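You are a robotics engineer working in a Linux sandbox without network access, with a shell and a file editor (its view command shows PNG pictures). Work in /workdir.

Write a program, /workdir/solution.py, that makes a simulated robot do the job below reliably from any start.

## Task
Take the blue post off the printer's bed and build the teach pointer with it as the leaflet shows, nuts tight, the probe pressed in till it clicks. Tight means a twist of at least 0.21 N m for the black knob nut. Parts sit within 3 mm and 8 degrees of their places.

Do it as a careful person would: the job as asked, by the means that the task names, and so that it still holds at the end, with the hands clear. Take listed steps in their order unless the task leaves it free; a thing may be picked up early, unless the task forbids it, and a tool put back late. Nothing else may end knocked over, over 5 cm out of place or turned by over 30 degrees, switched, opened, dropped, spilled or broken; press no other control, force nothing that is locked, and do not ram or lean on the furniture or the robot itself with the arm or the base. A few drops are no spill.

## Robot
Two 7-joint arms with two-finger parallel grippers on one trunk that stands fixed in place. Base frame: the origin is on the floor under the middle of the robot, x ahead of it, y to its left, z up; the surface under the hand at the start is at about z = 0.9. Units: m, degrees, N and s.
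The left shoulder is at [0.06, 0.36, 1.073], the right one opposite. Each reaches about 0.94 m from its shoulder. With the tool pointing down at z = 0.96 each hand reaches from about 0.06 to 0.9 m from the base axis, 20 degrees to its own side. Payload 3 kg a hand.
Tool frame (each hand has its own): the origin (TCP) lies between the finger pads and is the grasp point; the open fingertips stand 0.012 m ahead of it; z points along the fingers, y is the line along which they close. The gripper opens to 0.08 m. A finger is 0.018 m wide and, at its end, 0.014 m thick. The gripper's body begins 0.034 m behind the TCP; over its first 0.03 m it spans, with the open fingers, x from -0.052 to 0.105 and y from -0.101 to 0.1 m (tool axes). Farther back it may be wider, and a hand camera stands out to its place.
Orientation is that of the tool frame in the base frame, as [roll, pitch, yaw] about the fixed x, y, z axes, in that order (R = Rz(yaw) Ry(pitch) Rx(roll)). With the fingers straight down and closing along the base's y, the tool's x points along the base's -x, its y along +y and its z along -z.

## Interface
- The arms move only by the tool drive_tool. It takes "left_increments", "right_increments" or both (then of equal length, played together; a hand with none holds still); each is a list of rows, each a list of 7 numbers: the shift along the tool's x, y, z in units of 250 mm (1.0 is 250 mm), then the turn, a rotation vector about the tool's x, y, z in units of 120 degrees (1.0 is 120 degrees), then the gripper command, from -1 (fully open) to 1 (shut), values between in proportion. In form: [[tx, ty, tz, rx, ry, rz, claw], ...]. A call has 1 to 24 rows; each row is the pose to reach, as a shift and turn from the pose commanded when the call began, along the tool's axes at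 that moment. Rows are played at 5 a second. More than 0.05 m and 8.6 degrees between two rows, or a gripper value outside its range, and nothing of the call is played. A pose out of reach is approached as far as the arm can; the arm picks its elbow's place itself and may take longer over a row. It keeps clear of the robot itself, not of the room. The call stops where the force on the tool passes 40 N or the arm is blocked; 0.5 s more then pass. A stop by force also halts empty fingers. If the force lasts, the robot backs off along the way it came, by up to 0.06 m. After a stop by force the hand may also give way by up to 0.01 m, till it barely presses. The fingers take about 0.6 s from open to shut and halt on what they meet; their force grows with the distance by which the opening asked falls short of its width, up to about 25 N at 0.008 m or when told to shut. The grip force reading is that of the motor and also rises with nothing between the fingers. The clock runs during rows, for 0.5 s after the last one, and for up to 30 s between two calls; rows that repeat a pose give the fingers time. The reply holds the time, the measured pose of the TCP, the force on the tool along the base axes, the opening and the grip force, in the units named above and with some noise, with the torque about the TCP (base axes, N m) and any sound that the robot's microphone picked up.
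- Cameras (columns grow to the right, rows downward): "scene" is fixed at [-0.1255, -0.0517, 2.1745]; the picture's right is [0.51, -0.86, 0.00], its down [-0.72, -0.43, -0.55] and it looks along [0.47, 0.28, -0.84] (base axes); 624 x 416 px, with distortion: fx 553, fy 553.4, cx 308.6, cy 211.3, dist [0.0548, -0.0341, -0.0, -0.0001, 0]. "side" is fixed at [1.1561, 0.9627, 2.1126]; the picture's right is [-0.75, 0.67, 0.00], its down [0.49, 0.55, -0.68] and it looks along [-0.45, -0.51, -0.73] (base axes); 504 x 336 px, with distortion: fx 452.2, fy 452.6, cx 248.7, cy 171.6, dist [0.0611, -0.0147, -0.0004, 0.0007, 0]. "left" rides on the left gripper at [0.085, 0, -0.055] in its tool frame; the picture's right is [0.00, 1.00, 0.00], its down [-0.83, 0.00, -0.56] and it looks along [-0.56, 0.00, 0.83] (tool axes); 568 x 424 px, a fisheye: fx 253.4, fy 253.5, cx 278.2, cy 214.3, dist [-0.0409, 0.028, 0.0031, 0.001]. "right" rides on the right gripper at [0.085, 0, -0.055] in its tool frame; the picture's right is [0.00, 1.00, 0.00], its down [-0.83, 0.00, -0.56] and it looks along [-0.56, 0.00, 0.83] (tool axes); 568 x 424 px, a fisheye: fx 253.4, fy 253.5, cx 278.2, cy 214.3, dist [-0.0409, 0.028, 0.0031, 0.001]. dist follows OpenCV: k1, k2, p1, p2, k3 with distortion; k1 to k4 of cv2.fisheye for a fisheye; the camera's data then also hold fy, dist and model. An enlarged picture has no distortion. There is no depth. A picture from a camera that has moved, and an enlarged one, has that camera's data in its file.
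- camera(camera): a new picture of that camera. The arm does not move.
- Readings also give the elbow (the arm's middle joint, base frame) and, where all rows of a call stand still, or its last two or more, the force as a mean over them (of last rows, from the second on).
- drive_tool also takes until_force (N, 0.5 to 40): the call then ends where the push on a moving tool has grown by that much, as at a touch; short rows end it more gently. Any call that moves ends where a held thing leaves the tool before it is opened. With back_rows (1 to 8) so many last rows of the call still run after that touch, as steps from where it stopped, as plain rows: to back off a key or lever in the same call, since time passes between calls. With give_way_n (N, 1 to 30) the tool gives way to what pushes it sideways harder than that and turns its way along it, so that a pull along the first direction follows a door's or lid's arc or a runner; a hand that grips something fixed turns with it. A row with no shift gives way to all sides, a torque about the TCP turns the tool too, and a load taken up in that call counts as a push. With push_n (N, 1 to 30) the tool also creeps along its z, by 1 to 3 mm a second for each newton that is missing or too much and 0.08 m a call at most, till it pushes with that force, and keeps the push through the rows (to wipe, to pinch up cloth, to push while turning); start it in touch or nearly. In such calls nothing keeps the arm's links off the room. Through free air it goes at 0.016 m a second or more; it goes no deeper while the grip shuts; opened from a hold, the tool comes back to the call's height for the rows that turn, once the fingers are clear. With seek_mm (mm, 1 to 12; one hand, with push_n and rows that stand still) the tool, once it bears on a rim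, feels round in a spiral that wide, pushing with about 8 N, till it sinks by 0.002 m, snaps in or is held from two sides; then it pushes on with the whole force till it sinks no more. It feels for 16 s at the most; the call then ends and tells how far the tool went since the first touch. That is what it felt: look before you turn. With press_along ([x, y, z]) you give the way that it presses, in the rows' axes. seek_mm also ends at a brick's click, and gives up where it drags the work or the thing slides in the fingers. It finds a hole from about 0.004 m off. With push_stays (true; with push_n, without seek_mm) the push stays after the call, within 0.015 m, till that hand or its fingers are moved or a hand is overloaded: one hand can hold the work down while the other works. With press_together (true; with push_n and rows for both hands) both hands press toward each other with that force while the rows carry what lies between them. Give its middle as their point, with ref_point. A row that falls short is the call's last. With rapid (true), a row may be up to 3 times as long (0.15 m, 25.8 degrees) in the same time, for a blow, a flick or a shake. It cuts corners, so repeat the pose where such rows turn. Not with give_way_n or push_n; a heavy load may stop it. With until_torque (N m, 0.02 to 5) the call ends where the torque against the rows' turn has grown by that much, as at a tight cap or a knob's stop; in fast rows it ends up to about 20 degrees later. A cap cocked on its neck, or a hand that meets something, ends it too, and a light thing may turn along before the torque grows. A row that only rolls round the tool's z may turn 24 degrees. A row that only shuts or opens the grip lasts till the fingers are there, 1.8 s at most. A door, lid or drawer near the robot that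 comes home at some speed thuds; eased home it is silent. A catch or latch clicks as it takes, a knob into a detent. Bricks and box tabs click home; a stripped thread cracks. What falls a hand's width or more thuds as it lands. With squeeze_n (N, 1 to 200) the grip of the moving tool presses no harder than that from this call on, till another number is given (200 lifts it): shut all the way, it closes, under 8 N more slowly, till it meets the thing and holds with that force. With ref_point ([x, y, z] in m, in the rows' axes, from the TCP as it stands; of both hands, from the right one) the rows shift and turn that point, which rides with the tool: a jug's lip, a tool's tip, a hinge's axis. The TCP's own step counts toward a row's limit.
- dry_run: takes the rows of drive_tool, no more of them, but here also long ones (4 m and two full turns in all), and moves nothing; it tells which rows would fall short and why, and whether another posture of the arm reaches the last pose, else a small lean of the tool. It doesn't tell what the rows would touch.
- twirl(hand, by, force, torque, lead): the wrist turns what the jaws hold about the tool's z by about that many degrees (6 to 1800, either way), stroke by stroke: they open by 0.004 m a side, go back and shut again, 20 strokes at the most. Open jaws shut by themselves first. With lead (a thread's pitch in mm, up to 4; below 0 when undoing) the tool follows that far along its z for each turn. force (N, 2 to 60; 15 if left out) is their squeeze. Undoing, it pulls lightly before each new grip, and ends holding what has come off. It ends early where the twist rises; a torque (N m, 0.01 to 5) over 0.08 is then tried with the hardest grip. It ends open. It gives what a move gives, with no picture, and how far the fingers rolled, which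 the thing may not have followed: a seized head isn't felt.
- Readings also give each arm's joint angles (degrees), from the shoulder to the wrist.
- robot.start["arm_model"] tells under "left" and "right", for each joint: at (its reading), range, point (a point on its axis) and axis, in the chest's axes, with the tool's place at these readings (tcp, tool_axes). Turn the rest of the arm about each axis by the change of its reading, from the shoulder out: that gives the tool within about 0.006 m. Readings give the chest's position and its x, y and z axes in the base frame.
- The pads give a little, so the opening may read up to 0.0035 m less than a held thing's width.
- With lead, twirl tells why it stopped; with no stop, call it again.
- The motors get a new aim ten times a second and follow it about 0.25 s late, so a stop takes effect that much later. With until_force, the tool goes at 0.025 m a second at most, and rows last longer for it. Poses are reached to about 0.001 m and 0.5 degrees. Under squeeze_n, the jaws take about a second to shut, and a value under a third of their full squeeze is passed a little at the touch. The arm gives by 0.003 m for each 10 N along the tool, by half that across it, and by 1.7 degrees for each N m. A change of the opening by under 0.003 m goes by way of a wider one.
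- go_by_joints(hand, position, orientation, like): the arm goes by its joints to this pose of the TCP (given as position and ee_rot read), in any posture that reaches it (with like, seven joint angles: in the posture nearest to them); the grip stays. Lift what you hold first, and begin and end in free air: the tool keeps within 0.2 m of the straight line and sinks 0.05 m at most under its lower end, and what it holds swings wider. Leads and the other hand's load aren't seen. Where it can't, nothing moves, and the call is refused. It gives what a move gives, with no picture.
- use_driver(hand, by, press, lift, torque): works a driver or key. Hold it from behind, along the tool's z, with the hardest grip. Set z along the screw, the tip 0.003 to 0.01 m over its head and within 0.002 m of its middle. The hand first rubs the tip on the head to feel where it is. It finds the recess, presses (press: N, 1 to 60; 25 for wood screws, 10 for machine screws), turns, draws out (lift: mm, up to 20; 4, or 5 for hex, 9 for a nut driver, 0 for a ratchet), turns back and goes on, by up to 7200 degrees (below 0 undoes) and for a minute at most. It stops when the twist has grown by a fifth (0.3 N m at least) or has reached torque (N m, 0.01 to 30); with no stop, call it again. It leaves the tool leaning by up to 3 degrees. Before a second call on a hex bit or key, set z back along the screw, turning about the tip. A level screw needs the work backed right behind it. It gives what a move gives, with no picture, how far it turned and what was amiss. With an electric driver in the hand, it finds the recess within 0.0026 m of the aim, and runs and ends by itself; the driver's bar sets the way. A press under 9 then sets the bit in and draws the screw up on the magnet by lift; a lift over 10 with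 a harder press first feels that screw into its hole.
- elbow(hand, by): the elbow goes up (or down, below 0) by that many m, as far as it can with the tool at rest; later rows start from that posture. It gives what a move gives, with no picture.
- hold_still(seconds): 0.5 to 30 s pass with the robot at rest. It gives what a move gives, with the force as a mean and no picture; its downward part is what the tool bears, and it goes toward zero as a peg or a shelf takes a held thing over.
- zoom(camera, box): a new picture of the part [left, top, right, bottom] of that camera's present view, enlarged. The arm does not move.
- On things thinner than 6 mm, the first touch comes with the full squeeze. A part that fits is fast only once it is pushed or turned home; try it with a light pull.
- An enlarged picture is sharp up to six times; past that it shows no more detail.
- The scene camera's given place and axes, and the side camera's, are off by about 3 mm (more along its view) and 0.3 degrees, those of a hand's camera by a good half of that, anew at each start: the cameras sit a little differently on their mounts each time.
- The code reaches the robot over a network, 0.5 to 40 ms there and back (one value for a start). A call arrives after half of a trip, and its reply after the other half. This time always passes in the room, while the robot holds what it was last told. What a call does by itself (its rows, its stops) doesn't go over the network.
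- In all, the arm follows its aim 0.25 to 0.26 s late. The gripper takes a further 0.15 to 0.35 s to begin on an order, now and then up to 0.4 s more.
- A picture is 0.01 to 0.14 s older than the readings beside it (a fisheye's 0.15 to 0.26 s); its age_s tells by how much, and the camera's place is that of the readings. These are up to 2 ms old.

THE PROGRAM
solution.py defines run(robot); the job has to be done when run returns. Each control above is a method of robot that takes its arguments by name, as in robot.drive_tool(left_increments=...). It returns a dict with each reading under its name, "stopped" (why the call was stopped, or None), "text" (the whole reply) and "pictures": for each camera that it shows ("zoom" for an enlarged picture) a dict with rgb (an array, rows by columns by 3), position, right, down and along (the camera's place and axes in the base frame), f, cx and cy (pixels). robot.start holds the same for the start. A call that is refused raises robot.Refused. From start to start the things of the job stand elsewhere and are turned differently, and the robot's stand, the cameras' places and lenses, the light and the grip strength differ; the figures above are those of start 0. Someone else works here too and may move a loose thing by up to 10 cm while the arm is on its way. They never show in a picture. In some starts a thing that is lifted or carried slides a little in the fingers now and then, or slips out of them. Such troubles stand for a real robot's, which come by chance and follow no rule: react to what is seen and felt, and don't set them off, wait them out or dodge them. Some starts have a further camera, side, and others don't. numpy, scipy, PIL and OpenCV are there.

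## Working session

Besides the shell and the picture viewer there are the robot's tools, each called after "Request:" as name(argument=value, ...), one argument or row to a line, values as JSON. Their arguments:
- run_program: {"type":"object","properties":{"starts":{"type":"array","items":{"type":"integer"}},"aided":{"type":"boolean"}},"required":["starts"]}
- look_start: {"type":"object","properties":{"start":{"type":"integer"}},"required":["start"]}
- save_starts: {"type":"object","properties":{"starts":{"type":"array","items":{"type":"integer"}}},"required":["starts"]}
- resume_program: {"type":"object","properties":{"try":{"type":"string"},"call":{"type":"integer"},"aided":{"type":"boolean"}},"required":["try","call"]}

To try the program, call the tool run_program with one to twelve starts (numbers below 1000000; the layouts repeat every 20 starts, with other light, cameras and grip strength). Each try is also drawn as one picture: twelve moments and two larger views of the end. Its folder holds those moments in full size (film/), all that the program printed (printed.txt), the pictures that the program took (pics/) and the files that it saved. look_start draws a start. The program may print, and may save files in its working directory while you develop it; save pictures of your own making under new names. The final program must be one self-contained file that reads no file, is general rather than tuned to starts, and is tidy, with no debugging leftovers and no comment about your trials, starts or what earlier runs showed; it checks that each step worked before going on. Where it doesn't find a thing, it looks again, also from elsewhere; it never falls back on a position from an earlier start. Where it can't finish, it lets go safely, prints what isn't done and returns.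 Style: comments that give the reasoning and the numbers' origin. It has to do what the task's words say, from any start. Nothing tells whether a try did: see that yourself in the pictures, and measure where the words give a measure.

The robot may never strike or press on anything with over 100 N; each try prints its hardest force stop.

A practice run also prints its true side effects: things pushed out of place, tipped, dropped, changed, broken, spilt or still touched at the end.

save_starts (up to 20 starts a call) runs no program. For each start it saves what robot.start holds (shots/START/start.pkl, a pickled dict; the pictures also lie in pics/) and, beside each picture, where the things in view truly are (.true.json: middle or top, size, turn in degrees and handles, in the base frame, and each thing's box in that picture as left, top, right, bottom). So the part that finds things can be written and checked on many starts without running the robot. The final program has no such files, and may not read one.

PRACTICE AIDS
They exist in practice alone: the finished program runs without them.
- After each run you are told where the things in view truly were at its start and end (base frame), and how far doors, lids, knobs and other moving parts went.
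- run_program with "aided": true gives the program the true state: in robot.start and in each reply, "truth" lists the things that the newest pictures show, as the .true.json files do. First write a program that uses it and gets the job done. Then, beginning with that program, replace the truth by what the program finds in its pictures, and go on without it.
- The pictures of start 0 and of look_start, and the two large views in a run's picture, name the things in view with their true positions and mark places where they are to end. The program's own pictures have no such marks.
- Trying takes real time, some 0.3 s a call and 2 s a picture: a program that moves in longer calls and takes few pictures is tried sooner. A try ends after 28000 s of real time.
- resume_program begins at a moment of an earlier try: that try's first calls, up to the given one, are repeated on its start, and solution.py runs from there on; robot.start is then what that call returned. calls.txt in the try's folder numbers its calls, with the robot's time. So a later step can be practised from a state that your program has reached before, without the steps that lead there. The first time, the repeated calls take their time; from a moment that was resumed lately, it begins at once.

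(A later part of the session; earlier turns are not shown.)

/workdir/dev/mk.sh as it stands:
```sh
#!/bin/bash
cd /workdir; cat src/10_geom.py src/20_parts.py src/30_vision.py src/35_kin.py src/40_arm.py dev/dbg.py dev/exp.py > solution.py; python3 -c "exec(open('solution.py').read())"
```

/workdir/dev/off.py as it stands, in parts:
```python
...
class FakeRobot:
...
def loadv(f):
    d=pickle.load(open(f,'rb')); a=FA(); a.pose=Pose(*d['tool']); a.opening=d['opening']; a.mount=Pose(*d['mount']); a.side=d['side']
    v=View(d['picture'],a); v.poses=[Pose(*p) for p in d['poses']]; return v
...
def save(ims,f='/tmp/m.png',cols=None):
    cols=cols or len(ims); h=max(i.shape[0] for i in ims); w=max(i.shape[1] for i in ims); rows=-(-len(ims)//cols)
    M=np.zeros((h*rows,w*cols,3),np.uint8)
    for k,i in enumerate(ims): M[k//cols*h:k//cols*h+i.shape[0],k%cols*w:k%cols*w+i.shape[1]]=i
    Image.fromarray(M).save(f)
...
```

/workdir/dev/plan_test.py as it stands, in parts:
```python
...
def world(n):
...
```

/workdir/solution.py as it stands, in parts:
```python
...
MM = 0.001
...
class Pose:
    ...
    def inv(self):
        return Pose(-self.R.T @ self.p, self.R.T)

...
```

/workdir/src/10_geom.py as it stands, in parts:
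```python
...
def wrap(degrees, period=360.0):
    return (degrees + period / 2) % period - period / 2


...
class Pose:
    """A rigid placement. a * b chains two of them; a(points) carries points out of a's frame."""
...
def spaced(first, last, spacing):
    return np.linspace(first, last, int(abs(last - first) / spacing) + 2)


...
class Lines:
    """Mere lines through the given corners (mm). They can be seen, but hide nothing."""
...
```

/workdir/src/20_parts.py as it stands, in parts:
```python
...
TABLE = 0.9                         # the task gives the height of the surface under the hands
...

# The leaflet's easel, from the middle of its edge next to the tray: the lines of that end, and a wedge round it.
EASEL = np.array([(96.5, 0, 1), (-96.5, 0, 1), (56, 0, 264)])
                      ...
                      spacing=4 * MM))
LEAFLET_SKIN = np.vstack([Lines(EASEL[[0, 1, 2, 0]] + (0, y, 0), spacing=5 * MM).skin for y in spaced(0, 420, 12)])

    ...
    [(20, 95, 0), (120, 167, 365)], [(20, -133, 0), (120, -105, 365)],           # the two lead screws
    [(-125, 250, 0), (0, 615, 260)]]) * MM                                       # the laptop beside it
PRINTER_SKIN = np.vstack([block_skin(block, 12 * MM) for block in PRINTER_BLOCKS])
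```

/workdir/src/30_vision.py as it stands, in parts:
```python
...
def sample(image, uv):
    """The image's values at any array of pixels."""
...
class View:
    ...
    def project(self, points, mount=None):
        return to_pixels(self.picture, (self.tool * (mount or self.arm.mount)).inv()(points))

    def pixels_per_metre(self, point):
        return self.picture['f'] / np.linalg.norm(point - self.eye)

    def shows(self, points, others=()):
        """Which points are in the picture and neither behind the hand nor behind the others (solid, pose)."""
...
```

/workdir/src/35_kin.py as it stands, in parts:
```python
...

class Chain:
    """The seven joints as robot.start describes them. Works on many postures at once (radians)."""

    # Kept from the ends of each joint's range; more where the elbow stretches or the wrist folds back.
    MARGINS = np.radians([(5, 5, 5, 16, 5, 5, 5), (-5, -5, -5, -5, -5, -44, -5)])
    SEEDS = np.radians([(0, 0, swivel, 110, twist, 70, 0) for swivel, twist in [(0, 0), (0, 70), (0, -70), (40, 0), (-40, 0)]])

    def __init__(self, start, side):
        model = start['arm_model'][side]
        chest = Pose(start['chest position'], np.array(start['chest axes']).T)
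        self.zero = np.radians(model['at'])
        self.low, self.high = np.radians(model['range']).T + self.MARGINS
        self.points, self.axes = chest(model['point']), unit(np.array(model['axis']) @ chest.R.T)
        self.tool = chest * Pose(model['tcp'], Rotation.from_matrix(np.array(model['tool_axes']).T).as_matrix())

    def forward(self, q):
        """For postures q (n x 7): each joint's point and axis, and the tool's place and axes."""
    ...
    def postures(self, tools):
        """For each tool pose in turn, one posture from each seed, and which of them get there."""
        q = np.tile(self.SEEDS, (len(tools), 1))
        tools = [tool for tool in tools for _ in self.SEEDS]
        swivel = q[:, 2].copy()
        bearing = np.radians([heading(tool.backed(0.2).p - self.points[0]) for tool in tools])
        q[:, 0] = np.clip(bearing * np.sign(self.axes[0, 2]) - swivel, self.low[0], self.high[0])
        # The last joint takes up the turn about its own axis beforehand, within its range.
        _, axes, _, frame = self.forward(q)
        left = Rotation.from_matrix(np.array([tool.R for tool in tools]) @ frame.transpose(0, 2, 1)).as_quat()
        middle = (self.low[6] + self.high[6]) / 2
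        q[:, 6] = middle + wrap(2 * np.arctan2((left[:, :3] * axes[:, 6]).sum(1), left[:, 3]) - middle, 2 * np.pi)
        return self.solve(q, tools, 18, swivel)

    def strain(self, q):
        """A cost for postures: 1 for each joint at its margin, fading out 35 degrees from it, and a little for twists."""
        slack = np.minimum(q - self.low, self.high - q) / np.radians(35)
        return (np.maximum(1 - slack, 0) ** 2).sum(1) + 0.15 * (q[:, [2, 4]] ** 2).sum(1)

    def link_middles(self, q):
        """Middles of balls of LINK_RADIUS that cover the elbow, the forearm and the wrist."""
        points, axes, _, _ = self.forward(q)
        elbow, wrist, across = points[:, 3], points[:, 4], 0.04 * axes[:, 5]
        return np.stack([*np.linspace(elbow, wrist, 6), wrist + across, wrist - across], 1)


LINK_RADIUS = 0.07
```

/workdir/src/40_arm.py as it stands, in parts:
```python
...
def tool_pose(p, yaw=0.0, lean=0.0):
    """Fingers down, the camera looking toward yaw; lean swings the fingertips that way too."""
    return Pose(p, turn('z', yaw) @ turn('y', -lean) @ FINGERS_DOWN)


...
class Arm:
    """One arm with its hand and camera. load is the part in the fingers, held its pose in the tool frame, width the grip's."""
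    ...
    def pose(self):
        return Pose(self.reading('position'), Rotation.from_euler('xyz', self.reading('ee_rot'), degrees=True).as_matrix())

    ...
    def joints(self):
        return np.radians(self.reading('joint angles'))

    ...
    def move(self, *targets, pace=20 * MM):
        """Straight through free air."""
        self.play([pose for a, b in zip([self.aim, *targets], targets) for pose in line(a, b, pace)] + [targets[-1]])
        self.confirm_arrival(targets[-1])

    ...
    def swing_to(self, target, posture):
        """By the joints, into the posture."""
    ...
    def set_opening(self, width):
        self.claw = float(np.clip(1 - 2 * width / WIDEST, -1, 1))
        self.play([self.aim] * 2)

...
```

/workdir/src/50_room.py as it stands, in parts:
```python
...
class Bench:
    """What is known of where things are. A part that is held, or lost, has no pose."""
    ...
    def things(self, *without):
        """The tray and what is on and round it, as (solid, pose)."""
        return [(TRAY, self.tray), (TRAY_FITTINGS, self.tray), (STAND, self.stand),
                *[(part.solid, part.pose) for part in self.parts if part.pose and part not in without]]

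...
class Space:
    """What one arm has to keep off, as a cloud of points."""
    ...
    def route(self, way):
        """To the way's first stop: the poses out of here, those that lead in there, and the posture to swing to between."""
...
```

```bash
cd /workdir; cat > /tmp/a.py <<'E'
exec(open('dev/off.py').read())
ims=[]
for n in (0,4):
  r=FakeRobot(n)
  for cam in ('scene','side'):
    if cam not in r.start['pictures']: continue
    pic=r.start['pictures'][cam]; C=Pose(pic['position'],np.c_[pic['right'],pic['down'],pic['along']])
    k=2 if cam=='scene' else 2.47
    im=cv2.resize(pic['rgb'],None,fx=k,fy=k,interpolation=cv2.INTER_CUBIC)
    def pr(P):
        return cv2.projectPoints(C.inv()(P).reshape(-1,1,3),np.zeros(3),np.zeros(3),np.array([[pic['f'],0,pic['cx']],[0,pic['fy'],pic['cy']],[0,0,1]]),np.array(pic['dist']))[0].reshape(-1,2)
    for s in ('left','right'):
        a=Arm(r,s); P,A,_,_=a.chain.forward(a.joints[None]); P,A=P[0],A[0]
        for d,col in ((-.12,(255,0,0)),(-.06,(255,128,0)),(0,(0,255,0)),(.06,(0,200,255)),(.12,(0,0,255))):
          for j in (5,3):
            u=(pr(P[j]+d*A[j])[0]+.5)*k; cv2.circle(im,(int(u[0]),int(u[1])),4,col,-1)
        for c in a.chain.link_middles(a.joints[None])[0]:
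            u=(pr(c)[0]+.5)*k; cv2.circle(im,(int(u[0]),int(u[1])),int(.07*pic['f']*k/C.inv()(c)[2]),(255,0,255),1)
    ims.append(im)
save(ims[:2],cols=1)
E
python3 /tmp/a.py
```

```text
(no output)
```

View /tmp/m.png

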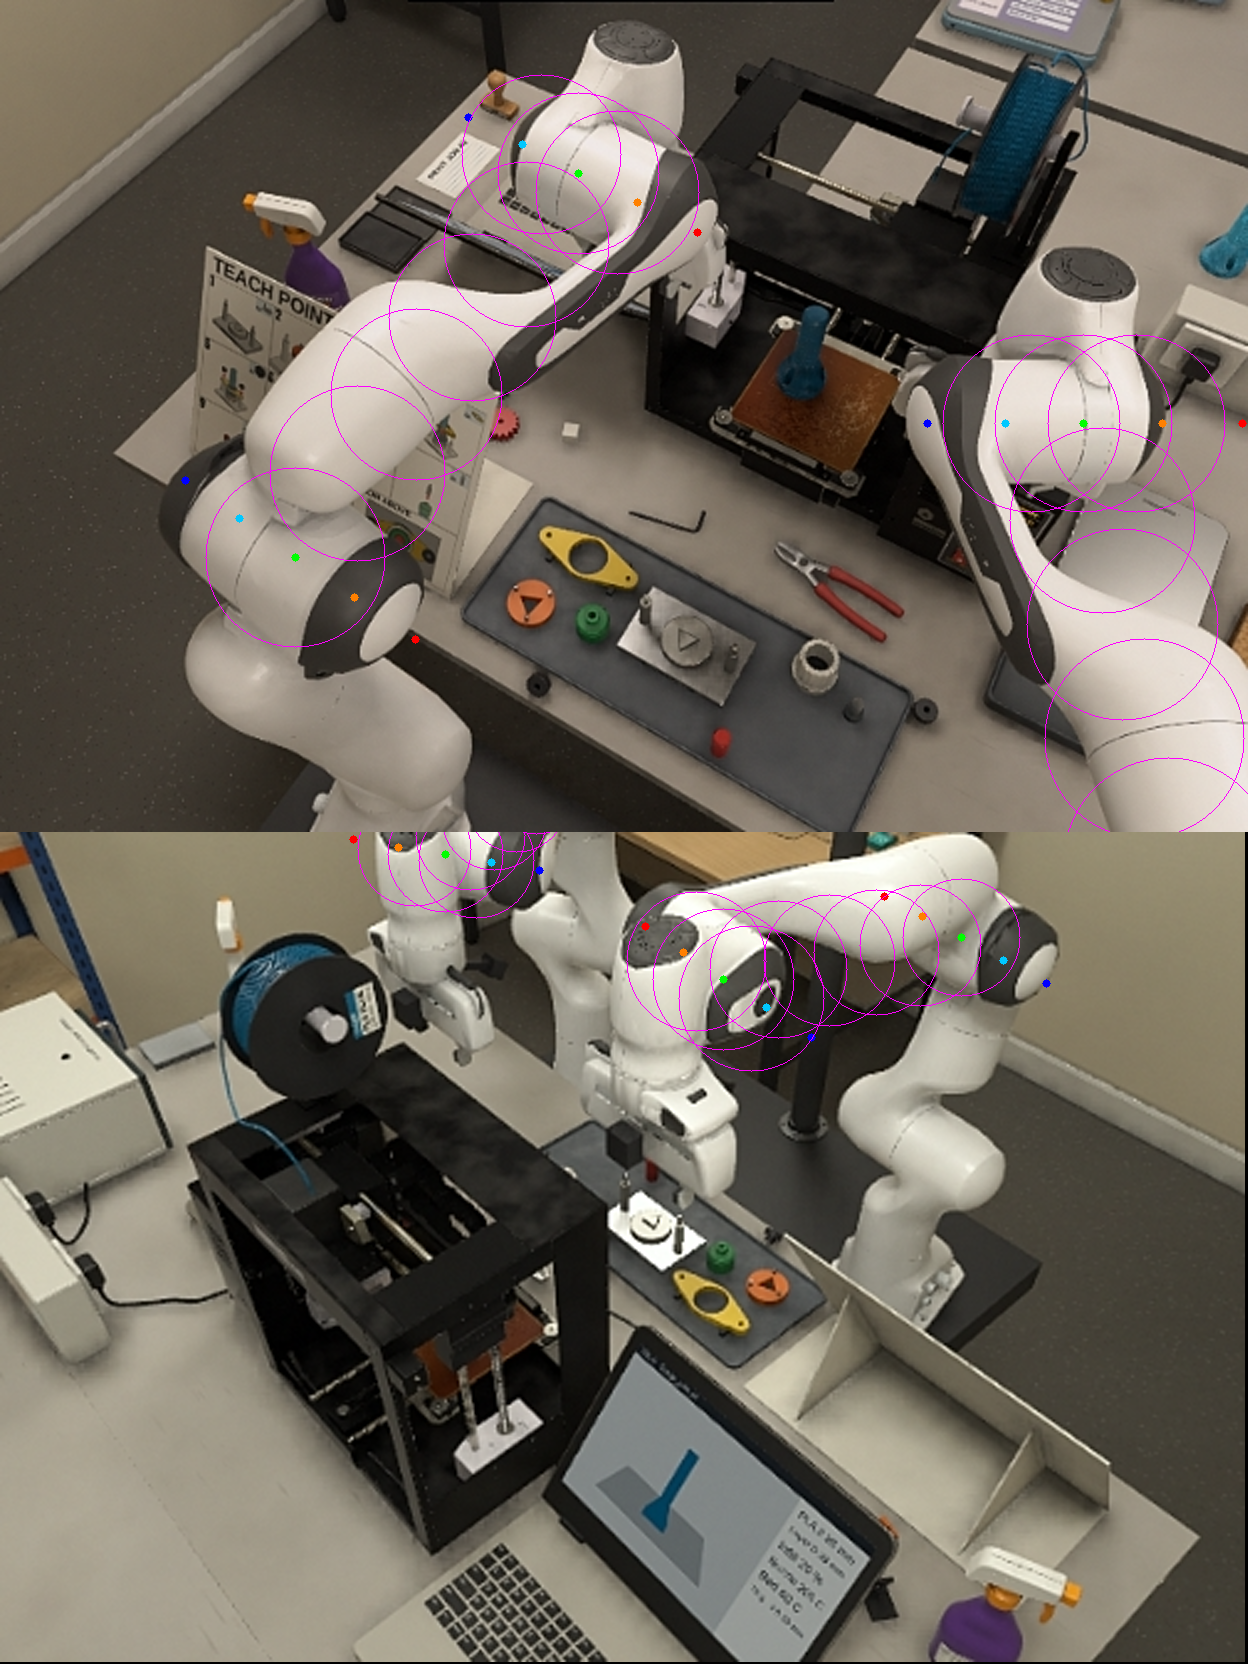

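```bash
cd /workdir; python3 - <<'E'
s=open('src/35_kin.py').read()
i=s.index("    def link_middles")
s=s[:i]+'''    def link_middles(self, q):
        """Middles of balls of LINK_RADIUS that cover the elbow, the wrist, and the forearm, which curves inward."""
        points, axes, _, _ = self.forward(q)
        ahead, inward = self.hand * axes[:, 4], self.hand * axes[:, 5]
        forearm = [(0.36, 0), (0.29, 0), (0.22, 0.01), (0.15, 0.055), (0.07, 0.07), (0, 0.07), (0, 0)]
        return np.stack([points[:, 3] + 0.05 * axes[:, 3], points[:, 3] - 0.05 * axes[:, 3],
                         *[points[:, 4] - back * ahead + aside * inward for back, aside in forearm]], 1)
'''
s=s.replace("class Chain:","LINK_RADIUS = 0.065\n\n\nclass Chain:")
s=s.replace("bearing * np.sign(self.axes[0, 2]) - swivel","self.hand * bearing - swivel")
s=s.replace("        self.tool = chest","        self.hand = np.sign(self.axes[0, 2])            # the arms mirror each other: -1 on the left\n        self.tool = chest")
open('src/35_kin.py','w').write(s)
s=open('src/20_parts.py').read()
s=s.replace("# The leaflet's easel, from the middle of its edge next to the tray: the lines of that end, and a wedge round it.","# The leaflet's easel, from the middle of its edge next to the tray: the lines of that end, and its skin: the board,\n# and from where the ribs behind it begin a whole wedge.")
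s=s.replace("Lines(EASEL[[0, 1, 2, 0]] + (0, y, 0), spacing=5 * MM).skin for y in spaced(0, 420, 12)])","Lines(EASEL[[1, 2, 0][:2 + (y > 45)]] + (0, y, 0), spacing=5 * MM).skin for y in range(0, 421, 12)])")
s=s.replace("    [(-125, 250, 0), (0, 615, 260)]]) * MM                                       # the laptop beside it","    [(-60, -310, 410), (120, 220, 640)], [(-125, 250, 0), (0, 615, 260)]]) * MM  # spool, and the laptop beside it")
open('src/20_parts.py','w').write(s)
E
cat > src/55_crew.py <<'E'


# ---------------------------------------------------------------- both arms together

class Crew:
    """Gets one arm at a time to where it is needed, while the other waits out of the way."""

    def __init__(self, robot):
        self.arms = [Arm(robot, 'left'), Arm(robot, 'right')]
        self.bench = Bench(self.arms)
        self.working = None         # the way that an arm is on or was on last; None when both are parked

    def waiting_place(self, arm):
        """Beside the work and higher than anything there."""
        return tool_pose((0.3, -0.56 * arm.chain.hand, TABLE + 0.43))

    def travel(self, way):
        """Go to the way's first stop."""
        arm = way.arm
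        if self.working and self.working.arm is not arm:
            self.park()
        self.working = way
        out, back_in, posture = Space(self.bench, arm).route(way)
        if np.linalg.norm(out[-1].p - arm.aim.p) > MM:
            arm.move(*out)
        arm.swing_to(back_in[0], posture)
        if np.linalg.norm(back_in[-1].p - back_in[0].p) > MM:
            arm.move(*back_in[1:])
        if not arm.load and abs(arm.opening - way.stops[0][1]) > 1.5 * MM:
            arm.set_opening(way.stops[0][1])

    def park(self):
        if self.working:
            arm = self.working.arm
            place = self.waiting_place(arm)
            postures, reached = arm.chain.postures([place])
            self.travel(Way(0, arm, [(place, arm.opening)], postures[np.where(reached, arm.chain.strain(postures), np.inf).argmin()]))
            self.working = None

    def easiest(self, options_of, least):
        """The easiest way for either arm; the one at work is preferred. options_of(space) gives an arm's options."""
        best = None
        for arm in self.arms:
            space, change = Space(self.bench, arm), float(not self.working or self.working.arm is not arm)
            options = [(cost + change, stops) for cost, stops in options_of(space)]
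            best = space.easiest(options, least, best.cost if best else np.inf) or best
        return best
E
cat > /tmp/a.py <<'E'
exec(open('dev/off.py').read())
for n in range(20):
    s=FakeRobot(n).start; print(n,s['left_position'],s['left_ee_rot'],s['right_position'],s['right_ee_rot'],s['chest position'])
E
python3 /tmp/a.py
```

```text
0 [0.5432, 0.3285, 1.2916] [-180.0, 0.0, 180.0] [0.54, -0.0749, 1.2452] [180.0, 0.0, -180.0] [0.0001, -0.0001, 1.0731]
1 [0.5514, 0.1699, 1.2059] [-180.0, 0.0, -180.0] [0.6944, -0.3599, 1.2058] [180.0, 0.0, 180.0] [0.0001, 0.0002, 1.0732]
2 [0.4724, 0.1116, 1.2946] [180.0, 0.1, -179.9] [0.5607, -0.2902, 1.2532] [180.0, 0.0, -180.0] [0.0001, 0.0001, 1.073]
3 [0.5812, 0.3524, 1.2729] [180.0, 0.0, 180.0] [0.4688, -0.1255, 1.2841] [180.0, 0.0, -180.0] [0.0001, -0.0, 1.0731]
4 [0.5611, 0.3192, 1.238] [-180.0, 0.0, 180.0] [0.5502, -0.1829, 1.2963] [180.0, 0.0, -180.0] [0.0001, 0.0002, 1.0728]
5 [0.5838, 0.1877, 1.2506] [-180.0, 0.0, -180.0] [0.5827, -0.3306, 1.291] [180.0, 0.0, -180.0] [-0.0002, 0.0002, 1.073]
6 [0.5213, 0.3387, 1.2576] [-180.0, 0.0, -180.0] [0.5468, -0.1556, 1.2065] [-180.0, 0.0, 180.0] [0.0, -0.0002, 1.073]
7 [0.3925, 0.285, 1.2797] [-180.0, 0.0, 180.0] [0.6944, -0.36, 1.1664] [180.0, 0.0, -180.0] [0.0001, 0.0001, 1.073]
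8 [0.5996, 0.2691, 1.2826] [180.0, 0.0, -180.0] [0.4523, -0.1753, 1.2998] [-180.0, 0.0, -180.0] [-0.0, -0.0001, 1.073]
9 [0.5065, 0.1692, 1.2543] [180.0, 0.0, -180.0] [0.6942, -0.3599, 1.1665] [180.0, 0.0, -180.0] [0.0001, 0.0, 1.073]
10 [0.5389, 0.1909, 1.3072] [-180.0, 0.0, 180.0] [0.4779, -0.2098, 1.2814] [180.0, 0.0, -180.0] [-0.0, 0.0002, 1.073]
11 [0.54, 0.1466, 1.2155] [-180.0, 0.0, 179.9] [0.4834, -0.2449, 1.2864] [-180.0, 0.0, 180.0] [-0.0001, -0.0, 1.0729]
12 [0.5375, 0.3202, 1.2755] [180.0, 0.0, 180.0] [0.5697, -0.2038, 1.2633] [-180.0, 0.0, 180.0] [0.0001, -0.0001, 1.0731]
13 [0.6215, 0.1528, 1.2318] [-180.0, 0.0, -180.0] [0.4575, -0.2471, 1.2492] [-180.0, 0.0, -180.0] [0.0, -0.0001, 1.0729]
14 [0.5144, 0.1524, 1.2787] [180.0, 0.0, 180.0] [0.5363, -0.2963, 1.2026] [-180.0, 0.0, 180.0] [0.0001, -0.0, 1.0729]
15 [0.4997, 0.3523, 1.2681] [180.0, 0.0, 180.0] [0.4796, -0.0732, 1.2935] [180.0, 0.0, 180.0] [0.0001, 0.0, 1.0729]
16 [0.5558, 0.3827, 1.237] [180.0, 0.0, 180.0] [0.5731, -0.36, 1.2367] [-180.0, 0.0, 180.0] [-0.0, -0.0, 1.073]
17 [0.4769, 0.0896, 1.2132] [180.0, 0.0, -180.0] [0.5731, -0.3601, 1.213] [-180.0, 0.0, 180.0] [-0.0, 0.0001, 1.073]
18 [0.5028, 0.2309, 1.2796] [180.0, 0.0, -180.0] [0.5425, -0.1985, 1.2066] [-180.0, 0.0, 180.0] [-0.0001, -0.0001, 1.073]
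19 [0.6326, 0.2558, 1.2214] [-180.0, 0.0, -180.0] [0.5865, -0.1898, 1.3066] [180.0, 0.0, 180.0] [0.0, -0.0, 1.0731]
```

```bash
cd /workdir; cat > /tmp/a.py <<'E'
__name__='x'
exec(open('dev/plan_test.py').read())
def hsv(rgb): return cv2.cvtColor(cv2.GaussianBlur(rgb,(0,0),1).astype(np.float32)/255,cv2.COLOR_RGB2HSV)
ims=[]
for n in (0,1,4,11):
    r,arms,B,st=world(n)
    vs=[loadv(f) for f in sorted(glob.glob(f'runs/028_start{n}/v*survey.pkl'))]
    for p in B.parts:
        H=[]
        for v in vs:
            P=p.pose(p.solid.skin); P=P[v.shows(P,B.things())]
            P=p.pose(p.solid.middle)+.85*(P-p.pose(p.solid.middle))
            if len(P)>50: H.append(sample(hsv(v.rgb),v.project(P)))
        if H and n in (0,4,11):
            H=np.vstack(H); h0=np.median(H[:,0]) if isinstance(p.colour,str) else p.colour; h=wrap(H[:,0]-h0)+h0
            print(n,p.name,'h',np.percentile(h,[15,50,85]).round(),'s',np.percentile(H[:,1],[15,50,85]),'v',np.percentile(H[:,2],[15,50,85]))
    for v in vs[1:3]:
        V=hsv(v.rgb)[...,2]; g=(V*255).astype(np.uint8); k=int(.09*v.pixels_per_metre(B.stand.p))|1
        bg=cv2.medianBlur(g,k).astype(float)+5; a=np.abs(np.log((g+5.)/bg))
        ims+=[v.rgb,np.dstack([np.clip(a*400,0,255).astype(np.uint8)]*3)]
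print(ims[0].shape)
save([cv2.resize(i,(440,440)) for i in ims],cols=4)
E
OMP_NUM_THREADS=1 python3 /tmp/a.py
```

```text
0 pin adapter h [22. 23. 27.] s [0.6  0.69 0.73] v [0.53 0.96 1.  ]
0 yoke h [46. 51. 60.] s [0.32 0.64 0.69] v [0.4  0.96 1.  ]
0 knob nut h [34. 38. 44.] s [0.07 0.09 0.14] v [0.15 0.27 0.28]
0 knob nut h [34. 40. 44.] s [0.09 0.13 0.15] v [0.18 0.2  0.22]
0 collar h [42. 44. 47.] s [0.12 0.15 0.17] v [0.38 0.55 0.85]
0 cap h [130. 132. 134.] s [0.47 0.55 0.6 ] v [0.32 0.54 0.68]
0 probe h [ 41.  60. 176.] s [0.02 0.05 0.09] v [0.21 0.29 0.38]
0 guard h [3. 4. 5.] s [0.61 0.7  0.74] v [0.41 0.58 0.77]
4 pin adapter h [21. 23. 24.] s [0.6  0.69 0.73] v [0.66 0.94 0.99]
4 yoke h [42. 48. 49.] s [0.46 0.64 0.69] v [0.44 0.89 0.99]
4 knob nut h [28. 42. 60.] s [0.02 0.05 0.08] v [0.17 0.3  0.35]
4 knob nut h [24. 33. 44.] s [0.05 0.08 0.14] v [0.14 0.22 0.27]
4 collar h [44. 46. 54.] s [0.07 0.13 0.15] v [0.42 0.65 0.86]
4 cap h [114. 131. 134.] s [0.31 0.52 0.57] v [0.35 0.54 0.61]
4 probe h [ 49. 172. 199.] s [0.02 0.04 0.08] v [0.25 0.32 0.42]
4 guard h [ 4.  5. 12.] s [0.38 0.7  0.74] v [0.39 0.49 0.75]
11 pin adapter h [20. 22. 25.] s [0.55 0.74 0.76] v [0.53 0.94 1.  ]
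11 yoke h [41. 45. 50.] s [0.31 0.69 0.72] v [0.39 0.88 1.  ]
11 knob nut h [11. 18. 24.] s [0.07 0.09 0.15] v [0.16 0.28 0.33]
11 knob nut h [14. 20. 26.] s [0.08 0.09 0.14] v [0.15 0.26 0.35]
11 collar h [33. 35. 38.] s [0.11 0.15 0.17] v [0.37 0.55 0.84]
11 cap h [ 86. 130. 132.] s [0.22 0.49 0.58] v [0.29 0.5  0.61]
11 probe h [-124.   25.   50.] s [0.02 0.05 0.1 ] v [0.22 0.31 0.4 ]
11 guard h [3. 4. 8.] s [0.48 0.7  0.76] v [0.36 0.51 0.74]
(568, 568, 3)
```

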